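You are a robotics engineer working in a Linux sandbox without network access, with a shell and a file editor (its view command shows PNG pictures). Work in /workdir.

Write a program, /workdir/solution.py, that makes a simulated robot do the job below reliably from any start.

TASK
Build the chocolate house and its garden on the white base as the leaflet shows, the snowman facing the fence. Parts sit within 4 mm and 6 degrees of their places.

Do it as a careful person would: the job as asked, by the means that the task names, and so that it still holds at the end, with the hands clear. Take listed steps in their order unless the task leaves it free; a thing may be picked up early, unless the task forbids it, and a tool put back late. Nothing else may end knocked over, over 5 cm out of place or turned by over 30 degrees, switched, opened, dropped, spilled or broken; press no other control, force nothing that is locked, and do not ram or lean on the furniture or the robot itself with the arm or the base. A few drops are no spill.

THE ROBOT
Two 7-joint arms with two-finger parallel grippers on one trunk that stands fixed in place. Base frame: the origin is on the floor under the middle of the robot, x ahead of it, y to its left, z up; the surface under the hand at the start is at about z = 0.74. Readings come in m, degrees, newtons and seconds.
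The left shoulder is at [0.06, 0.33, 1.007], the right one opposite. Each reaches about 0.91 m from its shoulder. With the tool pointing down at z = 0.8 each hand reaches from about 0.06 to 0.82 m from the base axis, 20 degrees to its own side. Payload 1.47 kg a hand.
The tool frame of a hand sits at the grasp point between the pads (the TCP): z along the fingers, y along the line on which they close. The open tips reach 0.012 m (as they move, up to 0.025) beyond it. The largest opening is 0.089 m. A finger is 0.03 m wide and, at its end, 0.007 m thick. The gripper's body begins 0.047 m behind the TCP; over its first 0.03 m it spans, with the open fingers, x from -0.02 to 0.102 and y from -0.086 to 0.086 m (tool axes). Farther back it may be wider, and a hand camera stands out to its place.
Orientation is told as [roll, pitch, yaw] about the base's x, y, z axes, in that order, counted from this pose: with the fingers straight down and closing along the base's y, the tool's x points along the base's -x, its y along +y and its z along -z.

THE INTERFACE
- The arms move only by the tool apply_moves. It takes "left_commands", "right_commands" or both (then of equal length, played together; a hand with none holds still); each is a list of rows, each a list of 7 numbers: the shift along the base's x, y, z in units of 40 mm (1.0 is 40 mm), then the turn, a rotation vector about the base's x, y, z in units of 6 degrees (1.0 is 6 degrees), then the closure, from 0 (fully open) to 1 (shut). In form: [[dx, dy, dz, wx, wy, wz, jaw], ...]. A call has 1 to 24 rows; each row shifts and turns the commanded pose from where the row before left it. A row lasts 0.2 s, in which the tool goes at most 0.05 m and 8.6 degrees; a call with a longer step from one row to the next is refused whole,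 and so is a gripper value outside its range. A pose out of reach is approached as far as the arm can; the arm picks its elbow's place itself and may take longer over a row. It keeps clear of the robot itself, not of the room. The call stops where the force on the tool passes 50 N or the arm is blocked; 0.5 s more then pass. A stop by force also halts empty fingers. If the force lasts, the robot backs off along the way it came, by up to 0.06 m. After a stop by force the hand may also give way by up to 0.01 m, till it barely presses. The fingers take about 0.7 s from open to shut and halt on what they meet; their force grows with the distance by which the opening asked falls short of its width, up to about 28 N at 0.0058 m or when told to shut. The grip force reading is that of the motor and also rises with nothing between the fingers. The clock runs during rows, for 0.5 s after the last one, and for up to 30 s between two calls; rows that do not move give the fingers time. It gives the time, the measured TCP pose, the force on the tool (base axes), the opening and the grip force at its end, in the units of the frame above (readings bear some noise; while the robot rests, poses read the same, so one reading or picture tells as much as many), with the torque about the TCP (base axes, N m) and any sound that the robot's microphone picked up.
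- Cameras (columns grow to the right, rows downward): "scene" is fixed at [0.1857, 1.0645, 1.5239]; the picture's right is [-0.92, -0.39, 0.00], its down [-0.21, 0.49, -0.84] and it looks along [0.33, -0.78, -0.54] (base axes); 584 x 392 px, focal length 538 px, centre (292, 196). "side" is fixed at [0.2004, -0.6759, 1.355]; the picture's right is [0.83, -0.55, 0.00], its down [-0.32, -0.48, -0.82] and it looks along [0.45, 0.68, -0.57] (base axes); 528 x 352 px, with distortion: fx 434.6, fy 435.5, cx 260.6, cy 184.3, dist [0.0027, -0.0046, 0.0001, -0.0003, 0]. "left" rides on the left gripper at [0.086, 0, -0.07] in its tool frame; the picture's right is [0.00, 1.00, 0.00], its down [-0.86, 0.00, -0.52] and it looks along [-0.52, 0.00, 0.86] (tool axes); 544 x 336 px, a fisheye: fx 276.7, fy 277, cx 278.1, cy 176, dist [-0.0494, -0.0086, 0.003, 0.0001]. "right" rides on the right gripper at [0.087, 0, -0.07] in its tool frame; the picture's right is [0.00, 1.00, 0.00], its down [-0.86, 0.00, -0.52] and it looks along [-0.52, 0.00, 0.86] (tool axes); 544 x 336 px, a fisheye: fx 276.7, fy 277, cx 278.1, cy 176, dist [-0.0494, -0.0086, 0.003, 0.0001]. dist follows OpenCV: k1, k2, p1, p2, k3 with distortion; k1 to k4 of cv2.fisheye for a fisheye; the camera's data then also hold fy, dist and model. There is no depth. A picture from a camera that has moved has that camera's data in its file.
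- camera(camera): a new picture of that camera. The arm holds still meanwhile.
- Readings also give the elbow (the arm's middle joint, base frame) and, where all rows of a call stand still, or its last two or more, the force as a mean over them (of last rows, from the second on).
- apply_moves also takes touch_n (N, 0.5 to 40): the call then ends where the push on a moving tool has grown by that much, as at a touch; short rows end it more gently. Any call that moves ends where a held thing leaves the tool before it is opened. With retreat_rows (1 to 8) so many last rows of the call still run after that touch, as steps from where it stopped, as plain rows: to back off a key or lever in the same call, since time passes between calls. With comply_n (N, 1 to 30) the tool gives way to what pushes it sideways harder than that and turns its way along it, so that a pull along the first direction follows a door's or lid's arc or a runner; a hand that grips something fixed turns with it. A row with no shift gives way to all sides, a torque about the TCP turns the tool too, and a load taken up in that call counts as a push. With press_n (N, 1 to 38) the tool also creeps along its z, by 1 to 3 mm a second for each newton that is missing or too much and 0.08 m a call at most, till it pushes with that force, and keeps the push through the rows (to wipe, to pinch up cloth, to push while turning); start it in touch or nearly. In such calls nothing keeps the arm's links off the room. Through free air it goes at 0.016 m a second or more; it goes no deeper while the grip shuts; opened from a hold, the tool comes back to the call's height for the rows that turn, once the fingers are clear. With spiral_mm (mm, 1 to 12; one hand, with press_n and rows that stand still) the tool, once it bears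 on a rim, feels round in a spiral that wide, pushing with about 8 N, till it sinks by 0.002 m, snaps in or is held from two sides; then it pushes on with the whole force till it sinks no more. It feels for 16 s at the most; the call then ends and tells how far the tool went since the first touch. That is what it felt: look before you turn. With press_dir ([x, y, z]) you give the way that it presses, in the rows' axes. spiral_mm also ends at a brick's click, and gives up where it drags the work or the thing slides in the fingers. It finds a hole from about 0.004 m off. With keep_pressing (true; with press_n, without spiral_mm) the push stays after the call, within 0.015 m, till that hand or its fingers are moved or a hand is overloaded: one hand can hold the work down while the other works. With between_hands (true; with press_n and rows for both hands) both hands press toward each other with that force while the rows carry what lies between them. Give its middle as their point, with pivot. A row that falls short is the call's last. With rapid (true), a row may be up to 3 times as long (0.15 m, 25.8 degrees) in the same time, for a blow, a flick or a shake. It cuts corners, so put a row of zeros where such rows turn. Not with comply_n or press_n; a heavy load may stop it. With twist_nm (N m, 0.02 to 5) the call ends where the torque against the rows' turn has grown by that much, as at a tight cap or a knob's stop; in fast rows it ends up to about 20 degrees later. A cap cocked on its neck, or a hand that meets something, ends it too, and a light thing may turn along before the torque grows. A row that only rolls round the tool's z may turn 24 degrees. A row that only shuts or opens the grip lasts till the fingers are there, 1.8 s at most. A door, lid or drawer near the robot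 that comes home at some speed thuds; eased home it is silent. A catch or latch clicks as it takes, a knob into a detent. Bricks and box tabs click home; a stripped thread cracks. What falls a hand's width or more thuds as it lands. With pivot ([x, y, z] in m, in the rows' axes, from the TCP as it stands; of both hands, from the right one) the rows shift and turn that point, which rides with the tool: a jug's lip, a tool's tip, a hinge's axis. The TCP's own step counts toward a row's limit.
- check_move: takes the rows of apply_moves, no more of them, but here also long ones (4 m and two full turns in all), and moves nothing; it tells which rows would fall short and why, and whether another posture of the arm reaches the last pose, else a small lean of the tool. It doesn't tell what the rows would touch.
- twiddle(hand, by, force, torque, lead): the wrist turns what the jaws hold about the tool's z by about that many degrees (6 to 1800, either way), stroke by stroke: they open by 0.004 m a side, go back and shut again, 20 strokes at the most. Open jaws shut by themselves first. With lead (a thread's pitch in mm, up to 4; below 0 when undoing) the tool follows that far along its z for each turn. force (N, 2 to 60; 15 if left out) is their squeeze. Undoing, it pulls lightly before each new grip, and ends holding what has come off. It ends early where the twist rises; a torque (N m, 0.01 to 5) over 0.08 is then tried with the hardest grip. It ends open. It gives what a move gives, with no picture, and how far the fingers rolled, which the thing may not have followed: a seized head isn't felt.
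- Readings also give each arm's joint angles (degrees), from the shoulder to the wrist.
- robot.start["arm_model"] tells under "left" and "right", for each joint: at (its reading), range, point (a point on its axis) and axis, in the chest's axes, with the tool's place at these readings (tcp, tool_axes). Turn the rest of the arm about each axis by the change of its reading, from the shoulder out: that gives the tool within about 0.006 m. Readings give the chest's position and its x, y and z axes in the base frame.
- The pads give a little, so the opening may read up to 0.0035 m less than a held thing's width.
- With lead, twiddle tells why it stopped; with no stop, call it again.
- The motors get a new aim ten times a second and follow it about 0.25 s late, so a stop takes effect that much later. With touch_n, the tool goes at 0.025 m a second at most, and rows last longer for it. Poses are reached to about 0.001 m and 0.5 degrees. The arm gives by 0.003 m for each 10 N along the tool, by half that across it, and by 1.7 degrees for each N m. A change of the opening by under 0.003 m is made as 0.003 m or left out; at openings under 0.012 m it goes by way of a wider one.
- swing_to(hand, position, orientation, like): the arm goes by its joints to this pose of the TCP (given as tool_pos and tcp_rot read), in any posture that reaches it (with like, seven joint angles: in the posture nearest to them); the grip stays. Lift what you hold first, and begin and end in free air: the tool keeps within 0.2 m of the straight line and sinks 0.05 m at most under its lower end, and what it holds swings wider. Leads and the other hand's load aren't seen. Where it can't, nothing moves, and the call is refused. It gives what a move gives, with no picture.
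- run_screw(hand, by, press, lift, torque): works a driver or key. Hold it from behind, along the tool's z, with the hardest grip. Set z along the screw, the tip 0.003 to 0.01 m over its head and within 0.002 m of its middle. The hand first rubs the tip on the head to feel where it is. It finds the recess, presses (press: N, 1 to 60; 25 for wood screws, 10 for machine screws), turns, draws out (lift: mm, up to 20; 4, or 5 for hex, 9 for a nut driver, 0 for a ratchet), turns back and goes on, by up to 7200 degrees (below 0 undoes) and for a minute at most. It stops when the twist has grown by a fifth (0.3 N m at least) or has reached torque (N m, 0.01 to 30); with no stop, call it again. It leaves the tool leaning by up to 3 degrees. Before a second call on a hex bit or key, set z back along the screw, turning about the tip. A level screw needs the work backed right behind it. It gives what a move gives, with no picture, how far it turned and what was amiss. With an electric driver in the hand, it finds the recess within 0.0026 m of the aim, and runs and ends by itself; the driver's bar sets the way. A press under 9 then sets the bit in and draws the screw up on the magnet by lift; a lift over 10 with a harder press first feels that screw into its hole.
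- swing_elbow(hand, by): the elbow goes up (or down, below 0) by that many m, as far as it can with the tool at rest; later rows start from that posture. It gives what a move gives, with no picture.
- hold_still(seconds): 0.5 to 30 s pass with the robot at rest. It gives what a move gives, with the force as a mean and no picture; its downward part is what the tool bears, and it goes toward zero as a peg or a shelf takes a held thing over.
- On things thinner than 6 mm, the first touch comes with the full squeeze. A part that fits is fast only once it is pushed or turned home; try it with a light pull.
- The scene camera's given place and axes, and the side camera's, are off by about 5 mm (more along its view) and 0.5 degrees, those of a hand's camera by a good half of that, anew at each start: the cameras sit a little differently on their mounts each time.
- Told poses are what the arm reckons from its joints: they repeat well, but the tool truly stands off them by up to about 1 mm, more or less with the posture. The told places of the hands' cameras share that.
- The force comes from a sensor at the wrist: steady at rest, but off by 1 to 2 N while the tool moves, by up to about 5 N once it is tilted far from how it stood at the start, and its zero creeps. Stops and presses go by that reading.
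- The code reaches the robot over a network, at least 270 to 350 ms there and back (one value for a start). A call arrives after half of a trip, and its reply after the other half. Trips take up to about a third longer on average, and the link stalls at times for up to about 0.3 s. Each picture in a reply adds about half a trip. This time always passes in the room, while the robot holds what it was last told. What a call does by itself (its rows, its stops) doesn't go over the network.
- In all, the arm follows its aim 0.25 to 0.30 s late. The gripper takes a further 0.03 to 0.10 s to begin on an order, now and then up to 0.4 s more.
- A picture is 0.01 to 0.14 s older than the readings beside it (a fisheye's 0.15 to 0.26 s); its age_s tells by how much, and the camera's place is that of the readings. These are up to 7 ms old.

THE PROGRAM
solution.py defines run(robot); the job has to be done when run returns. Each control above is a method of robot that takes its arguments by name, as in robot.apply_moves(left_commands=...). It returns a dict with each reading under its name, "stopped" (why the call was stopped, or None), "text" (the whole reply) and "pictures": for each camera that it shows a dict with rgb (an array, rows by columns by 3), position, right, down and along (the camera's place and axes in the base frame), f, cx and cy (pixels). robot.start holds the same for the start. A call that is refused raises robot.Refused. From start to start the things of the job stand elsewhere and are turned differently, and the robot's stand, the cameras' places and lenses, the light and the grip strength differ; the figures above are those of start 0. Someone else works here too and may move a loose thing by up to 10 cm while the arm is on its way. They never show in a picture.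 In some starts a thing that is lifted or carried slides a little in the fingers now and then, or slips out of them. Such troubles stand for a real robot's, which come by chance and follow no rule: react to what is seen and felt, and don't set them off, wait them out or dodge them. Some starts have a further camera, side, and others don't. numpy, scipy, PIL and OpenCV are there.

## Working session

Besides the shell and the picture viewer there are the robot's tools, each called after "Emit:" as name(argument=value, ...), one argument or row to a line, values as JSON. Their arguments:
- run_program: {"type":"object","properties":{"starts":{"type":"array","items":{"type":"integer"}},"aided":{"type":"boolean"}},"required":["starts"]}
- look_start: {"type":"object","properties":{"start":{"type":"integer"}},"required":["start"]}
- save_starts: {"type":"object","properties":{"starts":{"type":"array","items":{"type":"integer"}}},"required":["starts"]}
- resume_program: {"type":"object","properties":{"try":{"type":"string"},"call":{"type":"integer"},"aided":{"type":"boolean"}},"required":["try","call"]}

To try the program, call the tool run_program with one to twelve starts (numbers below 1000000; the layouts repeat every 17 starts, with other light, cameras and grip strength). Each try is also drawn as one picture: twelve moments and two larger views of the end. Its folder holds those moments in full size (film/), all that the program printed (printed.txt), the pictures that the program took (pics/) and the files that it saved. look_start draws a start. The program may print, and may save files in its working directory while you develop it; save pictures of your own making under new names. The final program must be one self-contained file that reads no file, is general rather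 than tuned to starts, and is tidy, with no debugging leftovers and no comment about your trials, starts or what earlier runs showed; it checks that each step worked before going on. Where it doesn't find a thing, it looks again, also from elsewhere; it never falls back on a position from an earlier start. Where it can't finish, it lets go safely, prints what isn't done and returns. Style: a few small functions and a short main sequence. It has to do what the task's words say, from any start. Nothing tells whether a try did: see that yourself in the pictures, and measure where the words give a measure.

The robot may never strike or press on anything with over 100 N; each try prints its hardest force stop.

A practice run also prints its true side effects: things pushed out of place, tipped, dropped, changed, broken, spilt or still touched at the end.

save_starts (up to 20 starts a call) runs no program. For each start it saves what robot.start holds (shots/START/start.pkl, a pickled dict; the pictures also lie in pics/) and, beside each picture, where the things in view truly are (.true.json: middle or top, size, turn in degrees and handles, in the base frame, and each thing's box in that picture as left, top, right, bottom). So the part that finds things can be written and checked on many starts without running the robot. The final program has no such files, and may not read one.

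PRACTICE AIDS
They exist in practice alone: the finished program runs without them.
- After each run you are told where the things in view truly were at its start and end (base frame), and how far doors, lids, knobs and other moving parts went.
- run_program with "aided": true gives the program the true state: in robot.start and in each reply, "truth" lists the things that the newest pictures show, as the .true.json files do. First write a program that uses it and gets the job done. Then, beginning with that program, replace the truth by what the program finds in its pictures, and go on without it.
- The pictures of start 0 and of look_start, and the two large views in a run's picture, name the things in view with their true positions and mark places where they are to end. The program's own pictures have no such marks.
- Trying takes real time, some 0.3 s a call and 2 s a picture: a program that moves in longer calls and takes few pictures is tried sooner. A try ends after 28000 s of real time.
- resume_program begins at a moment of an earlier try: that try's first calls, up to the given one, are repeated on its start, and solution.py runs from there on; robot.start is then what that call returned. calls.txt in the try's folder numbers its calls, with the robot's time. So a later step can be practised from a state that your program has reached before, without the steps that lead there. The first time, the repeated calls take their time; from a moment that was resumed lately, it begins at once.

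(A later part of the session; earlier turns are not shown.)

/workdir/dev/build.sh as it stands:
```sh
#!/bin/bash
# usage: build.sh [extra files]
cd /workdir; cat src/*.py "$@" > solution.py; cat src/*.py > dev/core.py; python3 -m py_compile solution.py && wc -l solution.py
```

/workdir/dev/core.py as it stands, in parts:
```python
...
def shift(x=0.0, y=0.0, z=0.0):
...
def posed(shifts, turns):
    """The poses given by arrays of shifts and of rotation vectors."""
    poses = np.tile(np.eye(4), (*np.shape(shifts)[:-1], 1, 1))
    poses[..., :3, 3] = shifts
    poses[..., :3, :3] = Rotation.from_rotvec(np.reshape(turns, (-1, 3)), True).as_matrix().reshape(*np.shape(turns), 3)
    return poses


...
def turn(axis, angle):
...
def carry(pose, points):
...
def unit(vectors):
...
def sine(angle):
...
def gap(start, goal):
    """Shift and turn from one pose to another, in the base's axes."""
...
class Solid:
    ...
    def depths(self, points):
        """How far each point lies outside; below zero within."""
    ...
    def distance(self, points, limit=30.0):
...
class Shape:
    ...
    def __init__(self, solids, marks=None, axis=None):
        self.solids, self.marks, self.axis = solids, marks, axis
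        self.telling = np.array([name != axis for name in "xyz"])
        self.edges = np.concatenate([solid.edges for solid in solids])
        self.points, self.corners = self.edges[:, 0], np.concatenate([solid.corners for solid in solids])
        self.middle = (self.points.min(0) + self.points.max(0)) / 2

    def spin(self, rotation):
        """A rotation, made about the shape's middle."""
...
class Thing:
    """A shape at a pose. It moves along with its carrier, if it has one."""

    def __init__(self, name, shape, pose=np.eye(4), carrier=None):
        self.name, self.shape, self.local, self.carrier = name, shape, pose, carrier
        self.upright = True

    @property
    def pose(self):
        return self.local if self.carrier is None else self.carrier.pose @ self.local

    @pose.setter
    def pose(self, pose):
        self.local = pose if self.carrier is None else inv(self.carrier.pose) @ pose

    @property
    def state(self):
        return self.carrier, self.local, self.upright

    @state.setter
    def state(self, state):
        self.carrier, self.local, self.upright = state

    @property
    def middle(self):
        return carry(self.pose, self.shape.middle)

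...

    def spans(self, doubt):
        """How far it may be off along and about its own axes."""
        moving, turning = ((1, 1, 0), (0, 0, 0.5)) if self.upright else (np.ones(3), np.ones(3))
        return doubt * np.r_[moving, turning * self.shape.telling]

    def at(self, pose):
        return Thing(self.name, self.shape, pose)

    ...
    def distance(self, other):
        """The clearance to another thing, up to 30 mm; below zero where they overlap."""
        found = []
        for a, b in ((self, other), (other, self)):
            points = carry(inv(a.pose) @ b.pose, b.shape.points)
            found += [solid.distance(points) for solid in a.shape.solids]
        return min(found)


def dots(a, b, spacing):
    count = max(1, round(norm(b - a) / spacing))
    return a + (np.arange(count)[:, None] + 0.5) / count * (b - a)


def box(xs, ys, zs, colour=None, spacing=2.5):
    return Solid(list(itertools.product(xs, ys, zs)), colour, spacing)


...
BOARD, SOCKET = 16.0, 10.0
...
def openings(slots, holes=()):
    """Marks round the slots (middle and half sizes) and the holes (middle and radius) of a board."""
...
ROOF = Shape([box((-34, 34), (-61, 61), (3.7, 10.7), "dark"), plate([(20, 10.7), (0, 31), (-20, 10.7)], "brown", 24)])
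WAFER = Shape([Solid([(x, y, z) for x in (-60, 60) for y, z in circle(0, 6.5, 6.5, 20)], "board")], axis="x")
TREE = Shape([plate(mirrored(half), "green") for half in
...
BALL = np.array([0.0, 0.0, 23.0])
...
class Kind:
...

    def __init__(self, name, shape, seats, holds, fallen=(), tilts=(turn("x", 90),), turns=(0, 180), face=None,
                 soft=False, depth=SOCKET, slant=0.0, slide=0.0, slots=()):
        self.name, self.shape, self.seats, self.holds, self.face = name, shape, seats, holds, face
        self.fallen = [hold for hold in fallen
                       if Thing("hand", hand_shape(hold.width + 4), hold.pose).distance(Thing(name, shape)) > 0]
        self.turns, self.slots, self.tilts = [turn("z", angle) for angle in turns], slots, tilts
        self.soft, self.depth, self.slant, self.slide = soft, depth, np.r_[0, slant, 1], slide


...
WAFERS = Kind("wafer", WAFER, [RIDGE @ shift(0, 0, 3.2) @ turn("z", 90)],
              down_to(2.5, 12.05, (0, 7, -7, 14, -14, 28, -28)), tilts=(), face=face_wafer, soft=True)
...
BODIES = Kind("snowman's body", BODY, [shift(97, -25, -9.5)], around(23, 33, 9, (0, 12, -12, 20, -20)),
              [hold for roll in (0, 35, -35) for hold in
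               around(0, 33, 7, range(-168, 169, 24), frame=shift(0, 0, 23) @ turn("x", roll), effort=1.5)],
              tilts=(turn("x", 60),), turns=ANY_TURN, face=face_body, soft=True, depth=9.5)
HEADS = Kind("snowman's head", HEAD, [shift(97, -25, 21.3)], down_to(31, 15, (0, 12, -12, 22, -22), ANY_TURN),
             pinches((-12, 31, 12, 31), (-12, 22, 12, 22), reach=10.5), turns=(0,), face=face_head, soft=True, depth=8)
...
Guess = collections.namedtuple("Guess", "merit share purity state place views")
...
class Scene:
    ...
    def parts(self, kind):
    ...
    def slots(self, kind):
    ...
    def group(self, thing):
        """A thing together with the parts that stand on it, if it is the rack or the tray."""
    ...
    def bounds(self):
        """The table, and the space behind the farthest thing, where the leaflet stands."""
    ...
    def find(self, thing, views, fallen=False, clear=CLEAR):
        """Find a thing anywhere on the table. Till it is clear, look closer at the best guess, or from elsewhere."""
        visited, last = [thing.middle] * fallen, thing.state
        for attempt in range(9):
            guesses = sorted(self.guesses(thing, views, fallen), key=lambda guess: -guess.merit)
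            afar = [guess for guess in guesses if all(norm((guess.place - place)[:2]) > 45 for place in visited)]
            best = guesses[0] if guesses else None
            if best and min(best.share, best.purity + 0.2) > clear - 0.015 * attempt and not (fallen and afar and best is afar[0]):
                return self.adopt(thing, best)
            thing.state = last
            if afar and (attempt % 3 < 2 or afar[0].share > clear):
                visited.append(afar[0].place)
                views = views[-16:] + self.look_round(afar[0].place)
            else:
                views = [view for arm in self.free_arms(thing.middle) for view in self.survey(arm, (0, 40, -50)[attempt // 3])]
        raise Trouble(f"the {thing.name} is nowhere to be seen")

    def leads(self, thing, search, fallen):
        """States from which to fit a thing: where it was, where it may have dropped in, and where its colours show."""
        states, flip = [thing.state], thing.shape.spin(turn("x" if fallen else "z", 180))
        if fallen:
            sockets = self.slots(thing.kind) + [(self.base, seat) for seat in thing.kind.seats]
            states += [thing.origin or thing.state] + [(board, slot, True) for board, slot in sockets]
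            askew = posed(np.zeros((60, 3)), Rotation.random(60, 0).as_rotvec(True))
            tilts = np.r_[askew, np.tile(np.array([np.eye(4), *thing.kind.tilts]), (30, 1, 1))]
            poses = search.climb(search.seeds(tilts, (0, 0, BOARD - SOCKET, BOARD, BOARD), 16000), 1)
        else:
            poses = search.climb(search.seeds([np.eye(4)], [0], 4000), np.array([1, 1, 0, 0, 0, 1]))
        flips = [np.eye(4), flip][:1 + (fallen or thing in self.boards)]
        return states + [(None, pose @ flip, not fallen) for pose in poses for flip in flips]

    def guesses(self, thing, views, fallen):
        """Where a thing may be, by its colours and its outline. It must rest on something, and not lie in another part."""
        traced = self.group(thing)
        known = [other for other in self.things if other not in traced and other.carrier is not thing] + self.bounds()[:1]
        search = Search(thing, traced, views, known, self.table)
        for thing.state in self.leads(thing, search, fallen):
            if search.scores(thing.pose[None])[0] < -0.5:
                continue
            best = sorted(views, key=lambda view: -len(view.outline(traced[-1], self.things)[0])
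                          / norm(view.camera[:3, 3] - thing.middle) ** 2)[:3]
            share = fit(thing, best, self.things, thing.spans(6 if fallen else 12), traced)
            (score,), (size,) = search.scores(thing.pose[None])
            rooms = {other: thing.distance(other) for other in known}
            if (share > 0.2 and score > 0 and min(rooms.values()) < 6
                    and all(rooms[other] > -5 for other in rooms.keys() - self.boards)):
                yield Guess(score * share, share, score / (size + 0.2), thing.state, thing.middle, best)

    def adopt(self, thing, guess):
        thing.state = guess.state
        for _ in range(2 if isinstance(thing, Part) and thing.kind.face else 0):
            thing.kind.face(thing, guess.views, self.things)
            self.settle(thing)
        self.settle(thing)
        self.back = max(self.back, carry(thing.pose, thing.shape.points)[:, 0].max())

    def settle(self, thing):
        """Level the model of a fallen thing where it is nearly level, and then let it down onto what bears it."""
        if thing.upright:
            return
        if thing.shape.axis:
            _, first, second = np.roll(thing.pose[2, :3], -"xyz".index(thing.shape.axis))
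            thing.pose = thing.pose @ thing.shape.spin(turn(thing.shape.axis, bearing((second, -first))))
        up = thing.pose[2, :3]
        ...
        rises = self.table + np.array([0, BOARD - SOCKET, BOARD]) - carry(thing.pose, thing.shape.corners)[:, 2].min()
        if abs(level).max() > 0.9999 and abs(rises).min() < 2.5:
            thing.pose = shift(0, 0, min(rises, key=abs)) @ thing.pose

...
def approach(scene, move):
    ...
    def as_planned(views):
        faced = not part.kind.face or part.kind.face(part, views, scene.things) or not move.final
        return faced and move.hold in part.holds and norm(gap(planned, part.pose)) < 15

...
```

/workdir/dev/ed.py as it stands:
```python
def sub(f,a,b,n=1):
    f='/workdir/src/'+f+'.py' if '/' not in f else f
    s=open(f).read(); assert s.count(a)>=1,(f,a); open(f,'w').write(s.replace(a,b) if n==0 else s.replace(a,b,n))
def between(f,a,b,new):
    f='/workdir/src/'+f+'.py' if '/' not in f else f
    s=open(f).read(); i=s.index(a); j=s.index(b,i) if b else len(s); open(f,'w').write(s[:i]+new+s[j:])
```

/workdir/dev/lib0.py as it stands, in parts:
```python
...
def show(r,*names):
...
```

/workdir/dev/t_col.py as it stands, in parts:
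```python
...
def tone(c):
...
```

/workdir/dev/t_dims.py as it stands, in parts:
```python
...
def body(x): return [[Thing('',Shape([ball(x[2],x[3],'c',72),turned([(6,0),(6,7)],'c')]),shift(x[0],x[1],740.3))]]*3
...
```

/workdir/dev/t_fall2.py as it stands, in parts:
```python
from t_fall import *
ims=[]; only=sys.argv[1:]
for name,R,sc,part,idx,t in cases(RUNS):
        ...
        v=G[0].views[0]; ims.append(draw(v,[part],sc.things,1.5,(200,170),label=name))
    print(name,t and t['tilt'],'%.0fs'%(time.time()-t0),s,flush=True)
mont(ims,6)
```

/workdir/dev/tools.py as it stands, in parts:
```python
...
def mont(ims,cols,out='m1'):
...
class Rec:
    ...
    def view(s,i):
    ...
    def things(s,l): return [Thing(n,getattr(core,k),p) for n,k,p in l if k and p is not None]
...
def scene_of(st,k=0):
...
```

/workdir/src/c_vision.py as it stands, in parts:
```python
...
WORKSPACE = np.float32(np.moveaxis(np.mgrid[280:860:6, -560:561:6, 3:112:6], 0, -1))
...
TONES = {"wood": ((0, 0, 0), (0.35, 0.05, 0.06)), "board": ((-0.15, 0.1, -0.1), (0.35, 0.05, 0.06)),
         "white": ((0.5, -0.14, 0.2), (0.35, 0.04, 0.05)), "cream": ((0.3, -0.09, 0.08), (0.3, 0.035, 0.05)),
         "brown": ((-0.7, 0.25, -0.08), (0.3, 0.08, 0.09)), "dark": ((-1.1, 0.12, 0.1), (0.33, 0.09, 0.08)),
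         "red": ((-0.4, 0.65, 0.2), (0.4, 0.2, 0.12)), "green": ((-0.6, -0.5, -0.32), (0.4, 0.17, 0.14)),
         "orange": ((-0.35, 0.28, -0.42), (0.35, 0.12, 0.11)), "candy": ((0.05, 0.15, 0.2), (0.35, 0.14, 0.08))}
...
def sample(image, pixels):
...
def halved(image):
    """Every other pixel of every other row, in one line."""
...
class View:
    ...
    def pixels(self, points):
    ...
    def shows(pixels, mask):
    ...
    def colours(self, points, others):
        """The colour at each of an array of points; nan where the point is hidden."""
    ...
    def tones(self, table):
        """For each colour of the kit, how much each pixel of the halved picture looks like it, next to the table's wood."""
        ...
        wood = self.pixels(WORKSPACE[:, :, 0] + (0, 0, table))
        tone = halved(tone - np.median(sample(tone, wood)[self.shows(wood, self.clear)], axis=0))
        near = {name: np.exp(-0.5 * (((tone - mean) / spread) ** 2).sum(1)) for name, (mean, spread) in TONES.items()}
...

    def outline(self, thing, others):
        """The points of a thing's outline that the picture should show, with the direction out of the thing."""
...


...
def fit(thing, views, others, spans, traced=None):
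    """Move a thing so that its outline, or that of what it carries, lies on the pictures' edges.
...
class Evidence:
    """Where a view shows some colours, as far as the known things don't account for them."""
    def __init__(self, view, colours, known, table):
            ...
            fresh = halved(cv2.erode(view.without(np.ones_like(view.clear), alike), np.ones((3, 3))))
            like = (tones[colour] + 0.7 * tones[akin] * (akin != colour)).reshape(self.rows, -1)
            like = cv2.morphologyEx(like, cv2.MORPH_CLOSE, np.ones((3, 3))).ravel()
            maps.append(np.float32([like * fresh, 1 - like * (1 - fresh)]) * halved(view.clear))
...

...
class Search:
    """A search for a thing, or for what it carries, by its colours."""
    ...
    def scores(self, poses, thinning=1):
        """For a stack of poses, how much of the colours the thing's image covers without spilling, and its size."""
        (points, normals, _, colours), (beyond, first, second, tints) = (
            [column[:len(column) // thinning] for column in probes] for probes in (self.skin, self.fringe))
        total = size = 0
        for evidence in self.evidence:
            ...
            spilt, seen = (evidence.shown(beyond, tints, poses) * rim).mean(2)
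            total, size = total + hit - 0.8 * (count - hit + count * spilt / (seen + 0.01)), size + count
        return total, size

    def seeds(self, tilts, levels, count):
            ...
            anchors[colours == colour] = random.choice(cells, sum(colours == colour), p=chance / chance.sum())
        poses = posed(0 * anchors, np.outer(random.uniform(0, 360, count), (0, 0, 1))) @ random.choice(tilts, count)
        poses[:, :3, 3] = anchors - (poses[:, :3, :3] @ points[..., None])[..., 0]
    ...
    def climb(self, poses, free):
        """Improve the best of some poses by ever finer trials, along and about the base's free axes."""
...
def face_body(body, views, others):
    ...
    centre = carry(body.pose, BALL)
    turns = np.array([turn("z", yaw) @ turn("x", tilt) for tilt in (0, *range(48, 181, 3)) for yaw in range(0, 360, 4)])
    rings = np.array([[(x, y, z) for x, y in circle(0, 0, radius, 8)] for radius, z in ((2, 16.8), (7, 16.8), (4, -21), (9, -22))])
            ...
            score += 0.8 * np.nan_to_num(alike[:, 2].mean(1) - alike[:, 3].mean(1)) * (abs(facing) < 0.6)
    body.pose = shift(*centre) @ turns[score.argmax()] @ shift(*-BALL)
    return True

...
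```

View /workdir/v/m1.png

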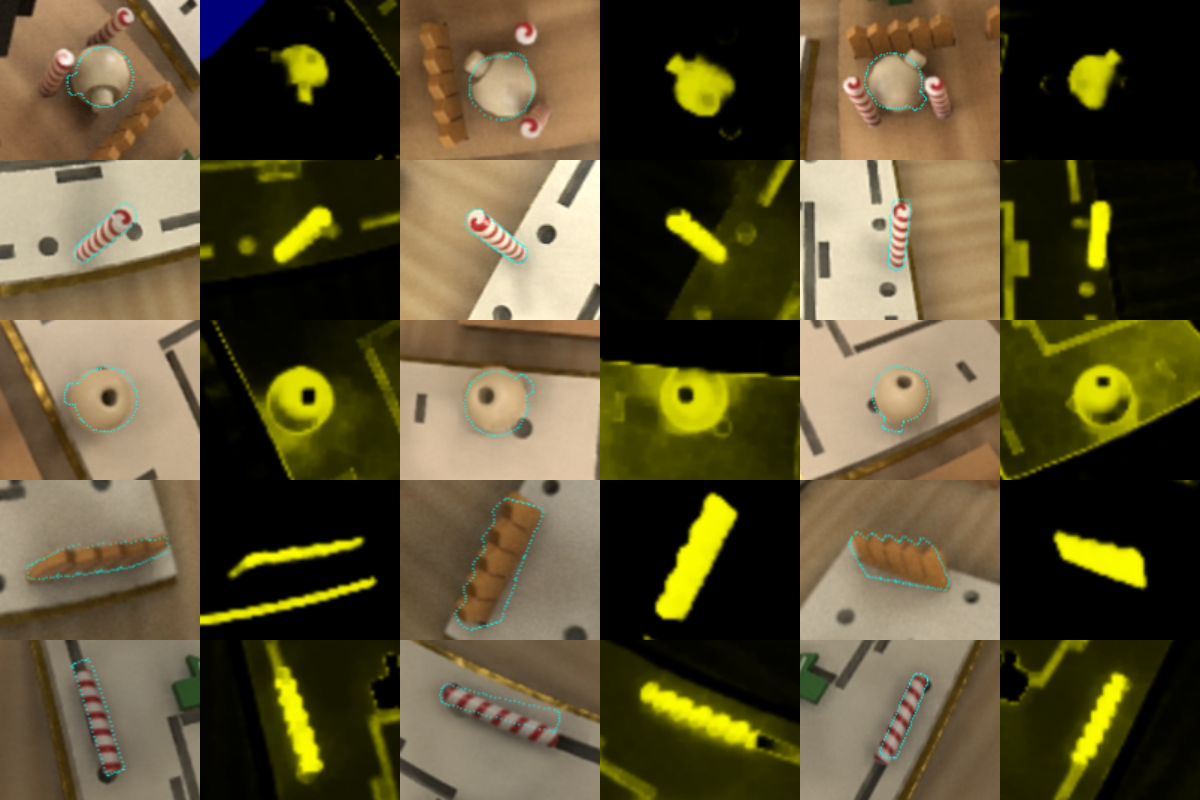

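```bash
cd /workdir; python3 - <<'EOF'
import sys; sys.path.insert(0,'dev')
from ed import *
between('a_geometry','    def spans(self','    def at(self','''    @property
    def level(self):
        """Whether it stands upright or lies flat."""
        return self.upright or abs(self.pose[2, :3]).max() > 0.99999

    def spans(self, doubt):
        """How far it may be off along and about its own axes."""
        up = np.array([0, 0, 1]) if self.upright else abs(self.pose[2, :3]).round()
        moving, turning = (1 - up, up / 2) if self.level else np.ones((2, 3))
        return doubt * np.r_[moving, turning * self.shape.telling]

''')
f='c_vision'
sub(f,'how much of the colours the thing\'s image covers without spilling, and its size."""','how well the thing\'s image covers the colours, and what share of it shows them."""')
sub(f,'total = size = 0','total = hits = size = 0')
sub(f,'''            total, size = total + hit - 0.8 * (count - hit + count * spilt / (seen + 0.01)), size + count
        return total, size''','''            total += hit - 0.8 * (count - hit + count * spilt / (seen + 0.01))
            hits, size = hits + hit, size + count
        return total, hits / (size + 0.1)''')
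f='f_scene'
between(f,'    def leads(self','    def settle','''    def leads(self, thing, search, fallen):
        """States from which to fit a thing: where it was, where it may have dropped in, and where its colours show."""
        states, flip = [thing.state], thing.shape.spin(turn("x" if fallen else "z", 180))
        tilts, levels = ([np.eye(4), *thing.kind.tilts], (0, 0, BOARD - SOCKET, BOARD, BOARD)) if fallen else ([np.eye(4)], [0])
        seeds = search.seeds(tilts, levels, 6000)
        poses = [*search.climb(seeds, np.array([1, 1, 0, 0, 0, 1]))]
        if fallen:
            sockets = self.slots(thing.kind) + [(self.base, seat) for seat in thing.kind.seats]
            states += [thing.origin or thing.state] + [(board, slot, True) for board, slot in sockets]
            askew = posed(np.zeros((200, 3)), Rotation.random(200, 0).as_rotvec(True))
            poses += [*search.climb(np.r_[seeds, search.seeds(askew, levels, 12000)], 1)]
        flips = [np.eye(4), flip][:1 + (fallen or thing in self.boards)]
        return states + [(None, pose @ flip, not fallen) for pose in poses for flip in flips]

    def guesses(self, thing, views, fallen):
        """Where a thing may be, by its colours and its outline. It must rest on something, and not lie in another part."""
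        traced = self.group(thing)
        known = [other for other in self.things if other not in traced and other.carrier is not thing] + self.bounds()[:1]
        search = Search(thing, traced, views, known, self.table)
        for thing.state in self.leads(thing, search, fallen):
            if search.scores(thing.pose[None])[1] < 0.2:
                continue
            best = sorted(views, key=lambda view: -len(view.outline(traced[-1], self.things)[0])
                          / norm(view.camera[:3, 3] - thing.middle) ** 2)[:3]
            share = fit(thing, best, self.things, thing.spans(6 if fallen else 12), traced)
            if share > 0.2 and isinstance(thing, Part) and thing.kind.face(thing, best, self.things) and fallen:
                share = fit(thing, best, self.things, thing.spans(2))
            self.settle(thing)
            (score,), (purity,) = search.scores(thing.pose[None])
            rooms = {other: thing.distance(other) for other in known}
            if (share > 0.2 and score > 0 and min(rooms.values()) < 6
                    and all(rooms[other] > -5 for other in rooms.keys() - self.boards)):
                yield Guess(score * share * (1 + 0.15 * thing.level), share, purity, thing.state, thing.middle, best)

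    def adopt(self, thing, guess):
        thing.state = guess.state
        if isinstance(thing, Part):
            thing.kind.face(thing, guess.views, self.things)
        self.back = max(self.back, carry(thing.pose, thing.shape.points)[:, 0].max())

''')
sub(f,"if abs(level).max() > 0.9999 and abs(rises)","if thing.level and abs(rises)")
sub(f,"min(best.share, best.purity + 0.2)","min(best.share, best.purity + 0.1)")
sub('e_parts','face=None,\n','face=lambda *_: True,\n')
sub('h_job','faced = not part.kind.face or part.kind.face(','faced = part.kind.face(')
EOF
cat >> dev/t_fall2.py <<'EOF'
EOF
sed -i 's/    print(name,t and/    if G and FALSE:\n        for K in LEAFLET:\n            q=Part(K,shift(900,600,740)); sc.things.append(q); F=sorted(sc.guesses(q,vs,True),key=lambda g:-min(g.share,g.purity+.1)); sc.things.pop()\n            if F and min(F[0].share,F[0].purity+.1)>.42: s+="\\n     false %s m%.2f s%.2f p%.2f %s"%(K.name,F[0].merit,F[0].share,F[0].purity,F[0].place.round())\n    print(name,t and/; s/only=sys.argv\[1:\]/FALSE="F" in sys.argv; only=[a for a in sys.argv[1:] if a!="F"]/; s/G\[:4\]/G[:3]/' dev/t_fall2.py
dev/build.sh; dev/py dev/t_fall2.py
```

```text
1624 solution.py
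0wall 90 5s  => [-1.3 -0.2  0.2] t90  | m1.96 s0.99 p0.76 d1 t90 | m1.96 s0.99 p0.76 d1 t90 | m1.93 s1.00 p0.76 d2 t90
0body 115 14s  => [0.4 0.2 0.6] t126  | m0.78 s0.82 p0.55 d1 t113 | m0.77 s0.82 p0.55 d1 t113 | m0.75 s0.74 p0.56 d1 t132
0ence 90 5s  => [-0.6 -0.5  0.2] t90  | m3.70 s0.89 p0.88 d1 t90 | m3.70 s0.88 p0.88 d1 t90 | m3.70 s0.88 p0.88 d1 t90
1able 76 8s  => [ 24.    2.1 -10.2] t0 UP | m0.09 s0.67 p0.63 d26 t0 | m0.04 s0.56 p0.52 d78 t0 | m0.04 s0.54 p0.52 d78 t0
1wall 0 5s  => [ 0.3 -0.2  0.3] t0 UP | m1.55 s0.86 p0.76 d0 t0 | m1.55 s0.86 p0.76 d0 t0 | m1.55 s0.86 p0.76 d0 t0
1tick 0 4s  => [ 0.   0.3 -0.2] t0 UP | m2.75 s0.80 p0.91 d0 t0 | m2.75 s0.80 p0.91 d0 t0 | m2.58 s0.76 p0.90 d0 t0
2tree 0 5s  => [ 0.2  0.5 -0.6] t0 UP | m2.09 s0.85 p0.91 d1 t0 | m2.06 s0.84 p0.91 d1 t0 | m2.06 s0.84 p0.91 d1 t0
2body 0 16s  => [ 0.5 -0.6 -0. ] t0 UP | m0.65 s0.63 p0.69 d1 t0 | m0.64 s0.60 p0.69 d2 t0 | m0.61 s0.62 p0.68 d2 t0
4able 80 13s  => [ 25.7  -8.3 -25.2] t84  | m0.30 s0.45 p0.63 d37 t84 | m0.28 s0.30 p0.66 d59 t90 | m0.28 s0.37 p0.68 d50 t77
4ence 0 5s  => [-0.1  1.2 -0.1] t0 UP | m1.87 s0.92 p0.90 d1 t0 | m1.87 s0.92 p0.90 d1 t0 | m1.87 s0.92 p0.90 d1 t0
5wall 0 6s  => [0.4 0.2 0.5] t0 UP | m1.59 s0.95 p0.65 d1 t0 | m1.59 s0.95 p0.65 d1 t0 | m1.51 s0.95 p0.64 d1 t0
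5body 55 13s  => [-1.  -0.6  0.3] t51  | m1.78 s0.90 p0.66 d1 t51 | m1.76 s0.89 p0.66 d1 t51 | m1.67 s0.84 p0.67 d1 t51
5ence 9 5s  => [ 1.1 -0.4 -0.3] t8  | m0.54 s0.82 p0.67 d1 t8 | m0.53 s0.82 p0.67 d1 t8 | m0.40 s0.68 p0.68 d4 t173
7able 0 7s  => [-0.9 -0.4  0. ] t0 UP | m0.93 s0.77 p0.67 d1 t0 | m0.93 s0.78 p0.67 d1 t0 | m0.91 s0.76 p0.67 d1 t0
7door 90 5s  => [0.8 0.9 0.5] t90  | m4.09 s0.82 p0.92 d1 t90 | m4.09 s0.82 p0.92 d1 t90 | m3.82 s0.89 p0.92 d1 t90
7body 55 14s  => [-1.7 -0.2  0.7] t48  | m0.88 s0.93 p0.63 d2 t48 | m0.87 s0.93 p0.63 d2 t48 | m0.87 s0.93 p0.63 d2 t48
7head None 3s  =>  t90  | m0.45 s0.53 p0.64 d-1 t90 | m0.45 s0.53 p0.64 d-1 t90 | m0.38 s0.80 p0.59 d-1 t86
8able 0 7s  => [-0.2  0.5 -0.2] t0 UP | m1.46 s0.81 p0.78 d1 t0 | m1.44 s0.80 p0.78 d1 t0 | m1.34 s0.74 p0.78 d1 t0
8wall 8 5s  => [ 0.2  1.2 -0.5] t8  | m1.74 s0.88 p0.73 d1 t8 | m1.73 s0.87 p0.73 d1 t8 | m1.50 s0.87 p0.69 d1 t8
9able 6 6s  => [-0.   0.9  1.1] t6  | m0.66 s0.92 p0.61 d1 t6 | m0.66 s0.92 p0.61 d1 t6 | m0.36 s0.46 p0.60 d6 t0
9door 90 4s  => [-0.8 -0.   0.6] t90  | m4.79 s0.97 p0.80 d1 t90 | m4.79 s0.97 p0.80 d1 t90 | m4.17 s0.96 p0.80 d1 t90
9tree 90 5s  => [0.5 1.3 0.6] t90  | m3.47 s0.84 p0.97 d1 t90 | m3.46 s0.84 p0.97 d1 t90 | m3.42 s0.83 p0.97 d2 t90
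11tree 90 4s  => [-0.7 -0.5  0.3] t90  | m4.15 s0.89 p0.96 d1 t90 | m4.12 s0.88 p0.96 d1 t90 | m4.08 s0.89 p0.95 d1 t90
11body 119 26s 
11tick 93 4s  => [-1.1 -0.1  0.8] t90  | m2.14 s0.66 p0.91 d1 t90 | m2.11 s0.69 p0.91 d1 t90 | m2.08 s0.68 p0.91 d1 t90
```

```bash
cd /workdir; python3 - <<'EOF'
import sys; sys.path.insert(0,'dev')
from ed import *
sub('a_geometry','self.middle = (self.points.min(0) + self.points.max(0)) / 2','self.middle = np.array([0, 0, self.corners[:, 2].min() + self.corners[:, 2].max()]) / 2')
f='c_vision'
sub(f,'range(48, 181, 3)','range(55, 181, 3)')
sub(f,'''    body.pose = shift(*centre) @ turns[score.argmax()] @ shift(*-BALL)
''','''    if turns[score.argmax(), :3, 2] @ body.pose[:3, 2] < sine(75) or body.pose[2, 2] > sine(39):
        body.pose = shift(*centre) @ turns[score.argmax()] @ shift(*-BALL)
''')
sub(f,'''    turns = np.array([turn("z", yaw) @ turn("x", tilt) for tilt in (0, *range(55, 181, 3)) for yaw in range(0, 360, 4)])
''','''    yaws, tilts = (posed(0 * turns, turns) for turns in (np.outer(range(0, 360, 4), (0, 0, 1)), np.outer(np.r_[0, 55:181:3], (1, 0, 0))))
    turns = (yaws[:, None] @ tilts).reshape(-1, 4, 4)
''')
sub('a_geometry','poses = np.tile(np.eye(4), (*np.shape(shifts)[:-1], 1, 1))','poses = np.tile(np.eye(4), (*np.shape(turns)[:-1], 1, 1))')
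sub(f,'posed(0 * turns, turns) for','posed(0, turns) for')
sub(f,'posed(0 * anchors, np','posed(0, np')
sub('f_scene','posed(np.zeros((200, 3)), Rot','posed(0, Rot')
EOF
dev/build.sh; dev/py dev/t_fall2.py 0body 7head 7body 5body 2body;  dev/py dev/t_fall2.py F 0wall 1able 2tree 4able 7body 11tick 9tree
```

```text
1626 solution.py
0body 115 12s  => [ 0.8  0.2 -0.1] t114  | m0.73 s0.81 p0.55 d1 t114 | m0.73 s0.80 p0.55 d1 t115 | m0.73 s0.81 p0.55 d1 t114
2body 0 12s  => [ 0.5 -0.6 -0. ] t0 UP | m0.65 s0.63 p0.69 d1 t0 | m0.64 s0.60 p0.69 d2 t0 | m0.61 s0.62 p0.68 d2 t0
5body 55 11s  => [-0.9 -0.4  0.3] t54  | m1.77 s0.88 p0.66 d1 t54 | m1.77 s0.90 p0.66 d1 t52 | m1.76 s0.88 p0.66 d1 t54
7body 55 12s  => [-1.4 -0.2  1.1] t55  | m0.88 s0.93 p0.62 d2 t55 | m0.87 s0.93 p0.62 d2 t55 | m0.87 s0.93 p0.62 d2 t55
7head None 3s  =>  t90  | m0.45 s0.53 p0.64 d-1 t90 | m0.45 s0.53 p0.64 d-1 t90
0wall 90 76s  => [-1.3 -0.2  0.2] t90  | m1.96 s0.99 p0.76 d1 t90 | m1.96 s0.99 p0.76 d1 t90 | m1.93 s1.00 p0.76 d2 t90
     false roof m0.23 s0.48 p0.68 [222. 272. 754.]
     false wafer m1.45 s1.00 p0.77 [534. 407. 752.]
     false snowman's body m0.02 s0.54 p0.45 [859.  11. 760.]
     false snowman's head m0.03 s0.74 p0.49 [863. -30. 760.]
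     false candy stick m0.38 s0.78 p0.74 [554. 332. 783.]
     false fence m0.06 s0.63 p0.50 [587. 215. 743.]
1able 76 96s  => [ 24.    2.1 -10.2] t0 UP | m0.09 s0.67 p0.63 d26 t0 | m0.04 s0.56 p0.52 d78 t0 | m0.04 s0.54 p0.52 d78 t0
     false side wall m0.04 s1.00 p0.37 [831. -20. 778.]
     false roof m0.05 s0.88 p0.39 [798.   1. 811.]
     false wafer m0.52 s0.95 p0.73 [626. 320. 752.]
     false snowman's body m0.01 s0.66 p0.46 [812.  17. 762.]
     false snowman's head m0.05 s0.75 p0.49 [857. -44. 760.]
     false candy stick m0.17 s0.86 p0.56 [712.  29. 748.]
     false fence m0.37 s0.84 p0.69 [453. 159. 743.]
2tree 0 70s  => [ 0.2  0.5 -0.6] t0 UP | m2.09 s0.85 p0.91 d1 t0 | m2.06 s0.84 p0.91 d1 t0 | m2.06 s0.84 p0.91 d1 t0
     false gable m0.02 s0.46 p0.38 [552. 370. 743.]
     false side wall m0.09 s1.00 p0.45 [555. -87. 749.]
     false roof m0.03 s0.56 p0.43 [530. 373. 753.]
     false wafer m0.34 s0.76 p0.78 [ 578. -109.  758.]
     false tree m0.18 s0.68 p0.76 [538. 580. 754.]
     false candy stick m0.49 s0.75 p0.72 [388. 169. 750.]
     false fence m0.00 s0.80 p0.40 [622. 154. 743.]
4able 80 78s  => [ 25.7  -8.3 -25.2] t84  | m0.30 s0.45 p0.63 d37 t84 | m0.28 s0.30 p0.66 d59 t90 | m0.28 s0.37 p0.68 d50 t77
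     false side wall m0.11 s0.45 p0.62 [682. 237. 759.]
     false door m0.07 s0.74 p0.59 [588. 540. 746.]
     false roof m0.21 s0.51 p0.73 [272. 277. 792.]
     false wafer m0.13 s0.58 p0.65 [583. 258. 749.]
     false tree m0.17 s0.50 p0.64 [584. 496. 743.]
     false snowman's body m0.00 s0.45 p0.32 [556. 112. 771.]
     false candy stick m0.14 s0.75 p0.65 [766. 293. 768.]
     false fence m0.14 s0.87 p0.52 [661.  34. 743.]
7body 55 101s  => [-1.4 -0.2  1.1] t55  | m0.88 s0.93 p0.62 d2 t55 | m0.87 s0.93 p0.62 d2 t55 | m0.87 s0.93 p0.62 d2 t55
     false gable m0.33 s0.74 p0.70 [505. 254. 806.]
     false side wall m0.24 s0.59 p0.70 [501. 245. 787.]
     false door m1.71 s0.92 p0.71 [455. -20. 761.]
     false roof m0.01 s0.62 p0.38 [451. 258. 754.]
     false wafer m0.41 s0.72 p0.67 [ 469. -177.  753.]
     false snowman's body m0.10 s0.65 p0.63 [852. -70. 762.]
     false candy stick m0.30 s0.73 p0.71 [426. -10. 756.]
     false fence m0.15 s0.80 p0.60 [566.  53. 744.]
9tree 90 92s  => [0.5 1.3 0.6] t90  | m3.47 s0.84 p0.97 d1 t90 | m3.46 s0.84 p0.97 d1 t90 | m3.42 s0.83 p0.97 d2 t90
     false gable m1.13 s0.81 p0.67 [464. -81. 802.]
     false side wall m0.88 s0.60 p0.81 [465. -73. 799.]
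     false door m0.45 s0.72 p0.69 [380.  19. 756.]
     false roof m0.02 s0.52 p0.42 [443. -47. 756.]
     false wafer m1.53 s0.75 p0.79 [ 470. -293.  753.]
     false tree m0.10 s0.75 p0.58 [528. 477. 760.]
     false snowman's body m0.10 s0.59 p0.60 [ 808. -145.  761.]
     false candy stick m0.59 s0.65 p0.82 [378.  35. 756.]
     false fence m0.63 s0.91 p0.73 [563. -55. 744.]
Still running in the background as job /tmp/bash_jobs.1000/ab7d7e79ed68 (pid 7263).
```

```bash
cd /workdir; kill -- -$(cat /tmp/bash_jobs.1000/ab7d7e79ed68/pid) 2>/dev/null; grep -l "find wafer" runs/*/log.txt; grep -h -A3 "find wafer" runs/01[4-8]*/log.txt | head -20; cat > dev/n_waf.py <<'EOF'
from tools import *
ims=[]
for r in ('018_start0','018_start1','018_start2','018_start5','018_start7','018_start9'):
    R=Rec(r); f=[f for f in R.F if 'find' in f][4]; sc=scene_of(f['state']); w=sc.parts(WAFERS)[0]
    vs=[R.view(i) for i in f['views']]; v=max(vs,key=lambda v:len(v.outline(w,sc.things)[0])/norm(v.camera[:3,3]-w.middle)**2)
    u=v.pixels(w.middle); crop=lambda im:cv2.getRectSubPix(im,(200,160),(float(u[0]),float(u[1])))[::-1,::-1]
    ims.append(crop(v.rgb[:,:,::-1].astype(np.uint8))); T=v.tones(740)
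    for k in ('wood','board','brown','orange','cream'): ims.append(crop(cv2.resize(np.uint8(T[k].reshape(168,272)*255),None,fx=2,fy=2)[...,None].repeat(3,2)))
    toward=unit((carry(inv(w.pose),v.camera[:3,3])-WAFER.middle)*(0,1,1)); line=carry(w.pose,np.outer(np.arange(-55,56),(1,0,0))+WAFER.middle+6.5*toward)
    L=np.log(v.colours(line,[])+8); W=np.log(v.colours(WORKSPACE[::3,::3,0]+(0,0,740),sc.things)+8); tone=lambda l:np.c_[l.mean(1),l[:,0]-l[:,1],l[:,2]-l[:,1]]
    t=tone(L)-np.nanmedian(tone(W.reshape(-1,3)),0); o=np.argsort(t[:,0]); print(t[o[:15]].mean(0),t[o[-50:]].mean(0))
mont(ims,6)
EOF
dev/py dev/n_waf.py
```

```text
runs/015_start0/log.txt
runs/015_start4/log.txt
runs/017_start15/log.txt
571 find wafer views [60, 61, 62]
571    fit#175 wafer 1 v [60, 61, 62] share 0.53 [-0.62  0.98  0.   -0.   -0.   -0.26]
571    fit#176 wafer 1 v [61, 60, 62] share 0.29 [-2.99 13.21  0.    0.    0.   -3.2 ]
571    fit#177 wafer 1 v [62, 60, 61] share 0.71 [-0.07  3.99  0.    0.    0.    2.82]
--
615 find wafer views [64, 65, 66]
615    fit#194 wafer 1 v [66, 65, 64] share 0.20 [ 6.79 -5.38 -2.77  0.    2.68  2.32]
615    fit#195 wafer 1 v [66, 64, 65] share 0.63 [-5.38 -0.55  0.    0.    0.    1.24]
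615    fit#196 wafer 1 v [66, 64, 65] share 0.59 [-7.06 -2.83  0.    0.    0.    0.72]
--
711 find wafer views [72, 73, 74]
711    fit#221 wafer 1 v [73, 72, 74] share 0.40 [-8.67 -4.15 -7.88 -0.01  2.5  -4.77]
711    fit#222 wafer 1 v [73, 74, 72] share 0.61 [ 1.49 -2.14  0.    0.    0.    3.38]
711    fit#223 wafer 1 v [72, 73, 74] share 0.59 [ 0.71 -2.35  0.    0.    0.    3.33]
--
683 find wafer views [69, 70, 71]
683    fit#203 wafer 1 v [71, 70, 69] share 0.16 [-5.81 -7.9   0.    0.   -0.    2.14]
683    fit#204 wafer 1 v [71, 70, 69] share 0.49 [2.91 3.59 0.   0.   0.   0.37]
683    fit#205 wafer 1 v [71, 69, 70] share 0.53 [11.3   2.81  0.    0.    0.   -1.61]
--
[-0.69  0.25 -0.14] [-0.02  0.06 -0.14]
[-0.51  0.22 -0.09] [ 0.08  0.06 -0.15]
[-0.67  0.27 -0.2 ] [ 0.03  0.07 -0.18]
[-0.42  0.22 -0.07] [ 0.21  0.06 -0.15]
[-0.63  0.27 -0.25] [ 0.15  0.06 -0.13]
[-0.42  0.18 -0.01] [ 0.12  0.05 -0.13]
```

View /workdir/v/m1.png

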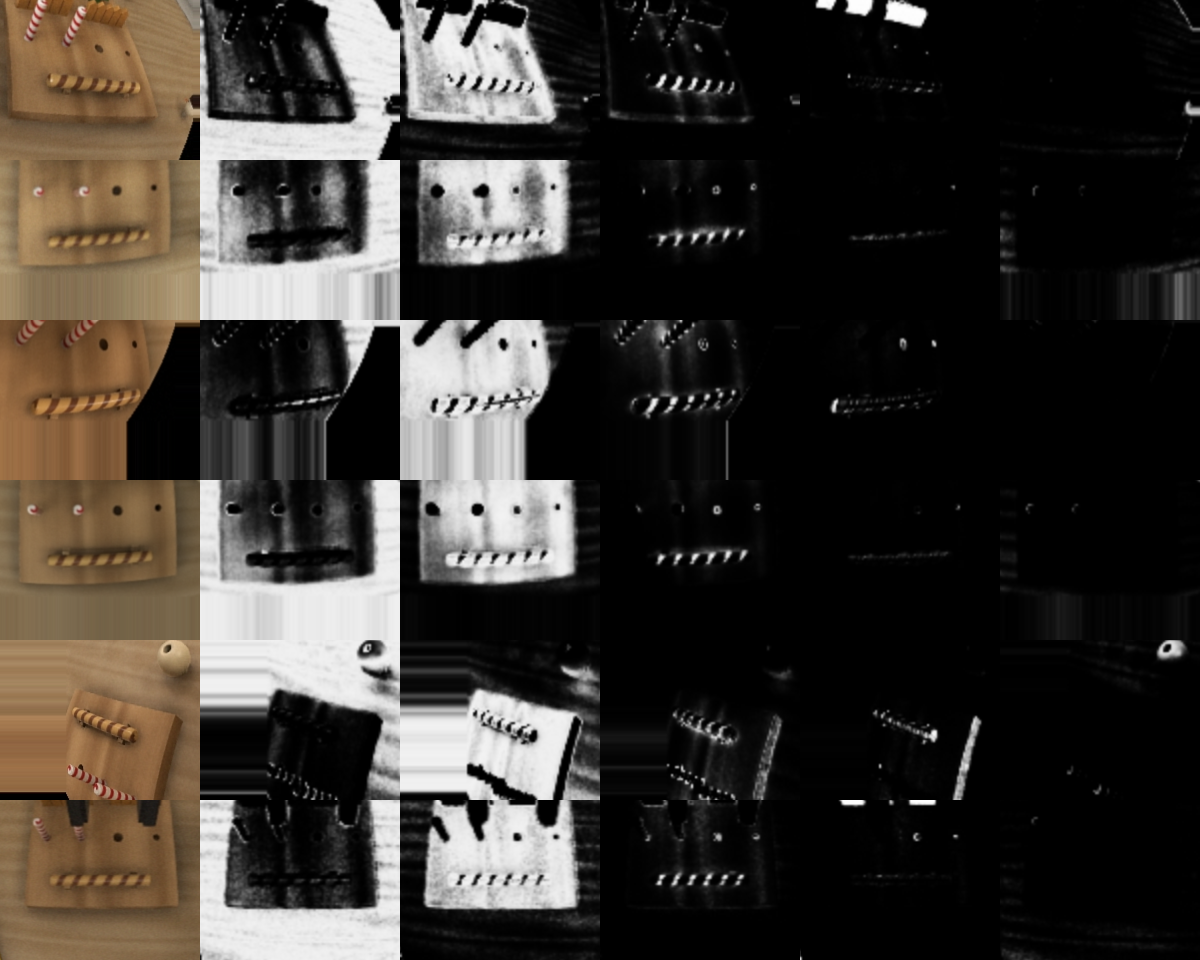

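```bash
cd /workdir; python3 - <<'EOF'
import sys; sys.path.insert(0,'dev')
from ed import *
f='c_vision'
between(f,'        tone = halved(tone - np.median','    def outline(self','''        tone = (tone - np.median(sample(tone, wood)[self.shows(wood, self.clear)], axis=0))[:-1:2, :-1:2]
        near = {name: np.exp(-0.5 * (((tone - mean) / spread) ** 2).sum(2)) for name, (mean, spread) in TONES.items()}
        total = sum(near.values()) + 0.003
        like = {name: np.float32(value / total) for name, value in near.items()}
        spots = cv2.morphologyEx(like["brown"], cv2.MORPH_TOPHAT, np.ones((7, 7)))
        bands = cv2.morphologyEx(cv2.GaussianBlur(spots, (0, 0), 1.5), cv2.MORPH_CLOSE, np.ones((11, 11)))
        return {**like, "striped": (4 * bands).clip(0, 1) * (like["board"] + like["brown"] + like["orange"])}

''')
sub(f,'''            like = (tones[colour] + 0.7 * tones[akin] * (akin != colour)).reshape(self.rows, -1)
''','''            like = tones[colour] + 0.7 * tones[akin] * (akin != colour)
''')
sub('b_kit','6.5, 20)], "board")]','6.5, 20)], "striped")]')
sub('a_geometry','''        return min(found)
''','''        return min(found)

    def sinks_into(self, other):
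        """Whether it reaches well into another thing, other than by one of its openings."""
        points, marks = carry(inv(other.pose) @ self.pose, self.shape.points), other.shape.marks
        sunk = points[np.min([solid.depths(points) for solid in other.shape.solids], axis=0) < -3]
        if marks is None:
            return len(sunk) > 0
        nearest = marks[norm(sunk[:, None] - marks[:, 0], axis=2).argmin(1)]
        return (((sunk - nearest[:, 0]) * nearest[:, 4])[:, :2].sum(1) < -3).any()
''')
f='f_scene'
between(f,'            if share > 0.2 and isinstance(thing, Part)','    def adopt','''            if fallen and share > 0.2:
                faced = thing.kind.face(thing, best, self.things) or thing.kind is HEADS
                share = fit(thing, best, self.things, thing.spans(2)) * faced
                self.settle(thing)
            (score,), (purity,) = search.scores(thing.pose[None])
            if (share > 0.2 and score > 0 and min(map(thing.distance, known)) < 6
                    and not (isinstance(thing, Part) and any(map(thing.sinks_into, known)))):
                yield Guess(score * share * (1 + 0.15 * thing.level), share, purity, thing.state, thing.middle, best)

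''')
EOF
dev/build.sh; cat > dev/t_init.py <<'EOF'
from t_fall import *
# replay the first finds of recorded runs and compare with the state that the run went on with
for r in sys.argv[1:]:
    R=Rec(r); F=[f for f in R.F if 'find' in f]; out=[]; t0=time.time()
    ref=scene_of(sorted(R.d['states'].items())[0][1][1]) if R.d['states'] else None
    for f in F[:7]:
        sc=scene_of(f['state']); th=sc.things[f['find']]; vs=[R.view(i) for i in f['views']]
        G=sorted(sc.guesses(th,vs,False),key=lambda g:-g.merit)
        if not G: out.append(th.name[-4:]+' NONE'); continue
        sc.adopt(th,G[0]); g=G[0]
        e=min((gap(o.pose,th.pose) for o in ref.things if o.name==th.name),key=lambda e:norm(e[:3])) if ref else np.zeros(6)
        out.append('%s m%.1f s%.2f p%.2f d%.0f/%.0f'%(th.name[-4:],g.merit,g.share,g.purity,norm(e[:3]),e[5]))
    if ref:
        w=ref.parts(WAFERS)[0]; p=w.pose; w.state=None,shift(0,0,0),False
        G=sorted(ref.guesses(w,vs,True),key=lambda g:-g.merit)
        out.append('wafer '+' '.join('m%.2f s%.2f p%.2f d%.0f'%(g.merit,g.share,g.purity,norm(g.place-carry(p,WAFER.middle))) for g in G[:1]))
    print(r[9:],'%.0fs'%(time.time()-t0),' | '.join(out),flush=True)
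EOF
(dev/py dev/t_init.py 018_start{0,1,2,4,5} > /tmp/a.txt 2>&1 &  dev/py dev/t_init.py 018_start{7,8,9,11} 017_start10 > /tmp/b.txt 2>&1; wait); cat /tmp/a.txt /tmp/b.txt
```

```text
1638 solution.py
Traceback (most recent call last):
  File "/workdir/dev/t_init.py", line 8, in <module>
    G=sorted(sc.guesses(th,vs,False),key=lambda g:-g.merit)
  File "/workdir/dev/core.py", line 1203, in guesses
    search = Search(thing, traced, views, known, self.table)
  File "/workdir/dev/core.py", line 556, in __init__
    self.skin, self.fringe = self.evenly(np.concatenate(skin), 300), self.evenly(np.concatenate(fringe), 150)
                                         ~~~~~~~~~~~~~~^^^^^^
ValueError: all the input arrays must have same number of dimensions, but the array at index 0 has 1 dimension(s) and the array at index 1 has 2 dimension(s)
Traceback (most recent call last):
  File "/workdir/dev/t_init.py", line 8, in <module>
    G=sorted(sc.guesses(th,vs,False),key=lambda g:-g.merit)
  File "/workdir/dev/core.py", line 1203, in guesses
    search = Search(thing, traced, views, known, self.table)
  File "/workdir/dev/core.py", line 556, in __init__
    self.skin, self.fringe = self.evenly(np.concatenate(skin), 300), self.evenly(np.concatenate(fringe), 150)
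                                         ~~~~~~~~~~~~~~^^^^^^
ValueError: all the input arrays must have same number of dimensions, but the array at index 0 has 1 dimension(s) and the array at index 1 has 2 dimension(s)
```

```bash
cd /workdir; sed -i 's/self.evenly(np.concatenate(skin), 300), self.evenly(np.concatenate(fringe), 150)/self.evenly(sum(skin, []), 300), self.evenly(sum(fringe, []), 150)/' src/c_vision.py; dev/build.sh
(dev/py dev/t_init.py 018_start{0,1,2,4,5} > /tmp/a.txt 2>&1 &  dev/py dev/t_init.py 018_start{7,8,9,11} 017_start10 > /tmp/b.txt 2>&1; wait); cat /tmp/a.txt /tmp/b.txt
```

```text
1638 solution.py
0 111s base m0.7 s0.76 p0.74 d4/-0 | rack m0.3 s0.54 p0.64 d2/0 | tray m0.7 s0.43 p0.67 d7/-0 | roof m4.0 s0.62 p0.87 d6/0 | roof m2.7 s0.61 p0.85 d7/0 | body m0.6 s0.81 p0.55 d0/136 | head m0.0 s0.56 p0.47 d1/0 | wafer 
1 109s base m1.0 s0.79 p0.78 d3/-0 | rack m0.8 s0.80 p0.69 d0/0 | tray m2.3 s0.75 p0.80 d0/-0 | roof m5.2 s0.78 p0.82 d5/0 | roof m3.3 s0.71 p0.82 d6/0 | body m0.5 s0.72 p0.50 d4/21 | head NONE | wafer 
2 102s base m0.7 s0.73 p0.76 d2/-0 | rack m0.1 s0.42 p0.60 d6/-1 | tray m1.3 s0.56 p0.68 d6/-1 | roof m2.5 s0.46 p0.81 d6/-1 | roof NONE | body m0.1 s0.50 p0.47 d7/-136 | head NONE | wafer 
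4 100s base m0.6 s0.47 p0.74 d2/0 | rack m1.3 s0.68 p0.71 d1/0 | tray m1.7 s0.48 p0.80 d3/0 | roof m3.5 s0.67 p0.87 d4/1 | roof m3.5 s0.67 p0.87 d4/1 | body m0.6 s0.84 p0.56 d0/-8 | head NONE | wafer 
5 112s base m0.6 s0.53 p0.76 d3/1 | rack m0.8 s0.70 p0.73 d0/-0 | tray m1.6 s0.75 p0.74 d0/-0 | roof m3.2 s0.71 p0.75 d4/0 | roof m3.1 s0.71 p0.75 d4/0 | body m1.2 s0.73 p0.54 d2/17 | head m0.0 s0.39 p0.58 d281/23 | wafer 
7 114s base m0.8 s0.57 p0.76 d10/-0 | rack m1.5 s0.83 p0.72 d0/-0 | tray m1.3 s0.51 p0.73 d2/-0 | roof m3.3 s0.56 p0.84 d5/-1 | roof m3.0 s0.68 p0.84 d6/-0 | body m0.0 s0.25 p0.63 d660/135 | head NONE | wafer 
8 106s base m1.0 s0.73 p0.78 d5/0 | rack m0.7 s0.52 p0.66 d3/-0 | tray m2.3 s0.82 p0.78 d0/0 | roof m4.3 s0.75 p0.85 d4/1 | roof m4.2 s0.74 p0.85 d4/0 | body m1.0 s0.84 p0.61 d0/94 | head m0.1 s0.41 p0.62 d373/122 | wafer 
9 101s base m0.7 s0.62 p0.79 d4/-0 | rack m1.3 s0.89 p0.74 d0/-0 | tray m1.9 s0.63 p0.79 d1/-0 | roof m4.2 s0.69 p0.79 d8/-0 | roof m4.2 s0.69 p0.80 d8/-0 | body m0.1 s0.71 p0.46 d0/-45 | head m0.1 s0.47 p0.60 d125/-82 | wafer 
11 99s base m0.7 s0.76 p0.74 d3/-0 | rack m0.8 s0.63 p0.70 d1/-0 | tray m1.7 s0.74 p0.74 d0/-0 | roof m4.9 s0.78 p0.87 d4/-0 | roof m4.9 s0.78 p0.87 d4/-0 | body m0.3 s0.86 p0.49 d0/-69 | head NONE | wafer 
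10 116s base m0.8 s0.80 p0.80 d2/-0 | rack m0.9 s0.62 p0.70 d1/-0 | tray m1.8 s0.61 p0.77 d2/0 | roof m3.0 s0.59 p0.77 d4/-0 | roof m1.9 s0.67 p0.75 d4/0 | body m0.0 s0.48 p0.50 d9/-85 | head NONE | wafer 
```

```bash
cd /workdir; python3 - <<'EOF'
import sys; sys.path.insert(0,'dev')
from ed import *
sub('a_geometry','self.points, self.corners = self.edges[:, 0], np.concatenate([solid.corners for solid in solids])','self.points, self.corners = self.edges[:, 0], np.concatenate([np.zeros((1, 3))] + [solid.corners for solid in solids])')
EOF
dev/build.sh; cat > dev/n_waf.py <<'EOF'
from tools import *
ims=[]
for r in ('018_start0','018_start1','018_start2','018_start5','018_start7','018_start9'):
    R=Rec(r); f=[f for f in R.F if 'find' in f][4]; sc=scene_of(sorted(R.d['states'].items())[0][1][1])
    vs=[R.view(i) for i in f['views']]
    for K,cols in ((WAFERS,['striped']),(HEADS,['dark','cream']),(BODIES,['cream'])):
        w=sc.parts(K)[0]; v=max(vs,key=lambda v:len(v.outline(w,sc.things)[0])/norm(v.camera[:3,3]-w.middle)**2)
        u=v.pixels(w.middle); z=1 if K is WAFERS else 3; crop=lambda im:cv2.resize(cv2.getRectSubPix(im,(160//z,150//z),(float(u[0]),float(u[1])))[::-1,::-1],(160,150))
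        ims.append(crop(v.rgb[:,:,::-1].astype(np.uint8))); known=[t for t in sc.things if t is not w]+sc.bounds()[:1]
        E=Evidence(v,cols,known,740); M=E.maps.reshape(2,len(cols),168,272)
        for k in range(len(cols)): ims.append(crop(cv2.resize(np.uint8(M[0,k].clip(0,1)*255),None,fx=2,fy=2)[...,None].repeat(3,2)))
        print(w.name[-4:],np.ravel(Search(w,[w],vs,known,740).scores(w.pose[None])),end=' ')
    print()
mont(ims,7)
EOF
dev/py dev/n_waf.py
```

```text
1638 solution.py
afer [1.52 0.64] head [0.03 0.46] body [0.57 0.55] 
afer [0.46 0.61] head [-0.37  0.37] body [0.57 0.49] 
afer [1.35 0.62] head [-4.51  0.3 ] body [-0.36  0.42] 
afer [0.39 0.58] head [-0.31  0.39] body [1.59 0.55] 
afer [0.08 0.57] head [-0.65  0.35] body [-1.26  0.4 ] 
afer [0.15 0.58] head [-0.68  0.35] body [0.11 0.46] 
```

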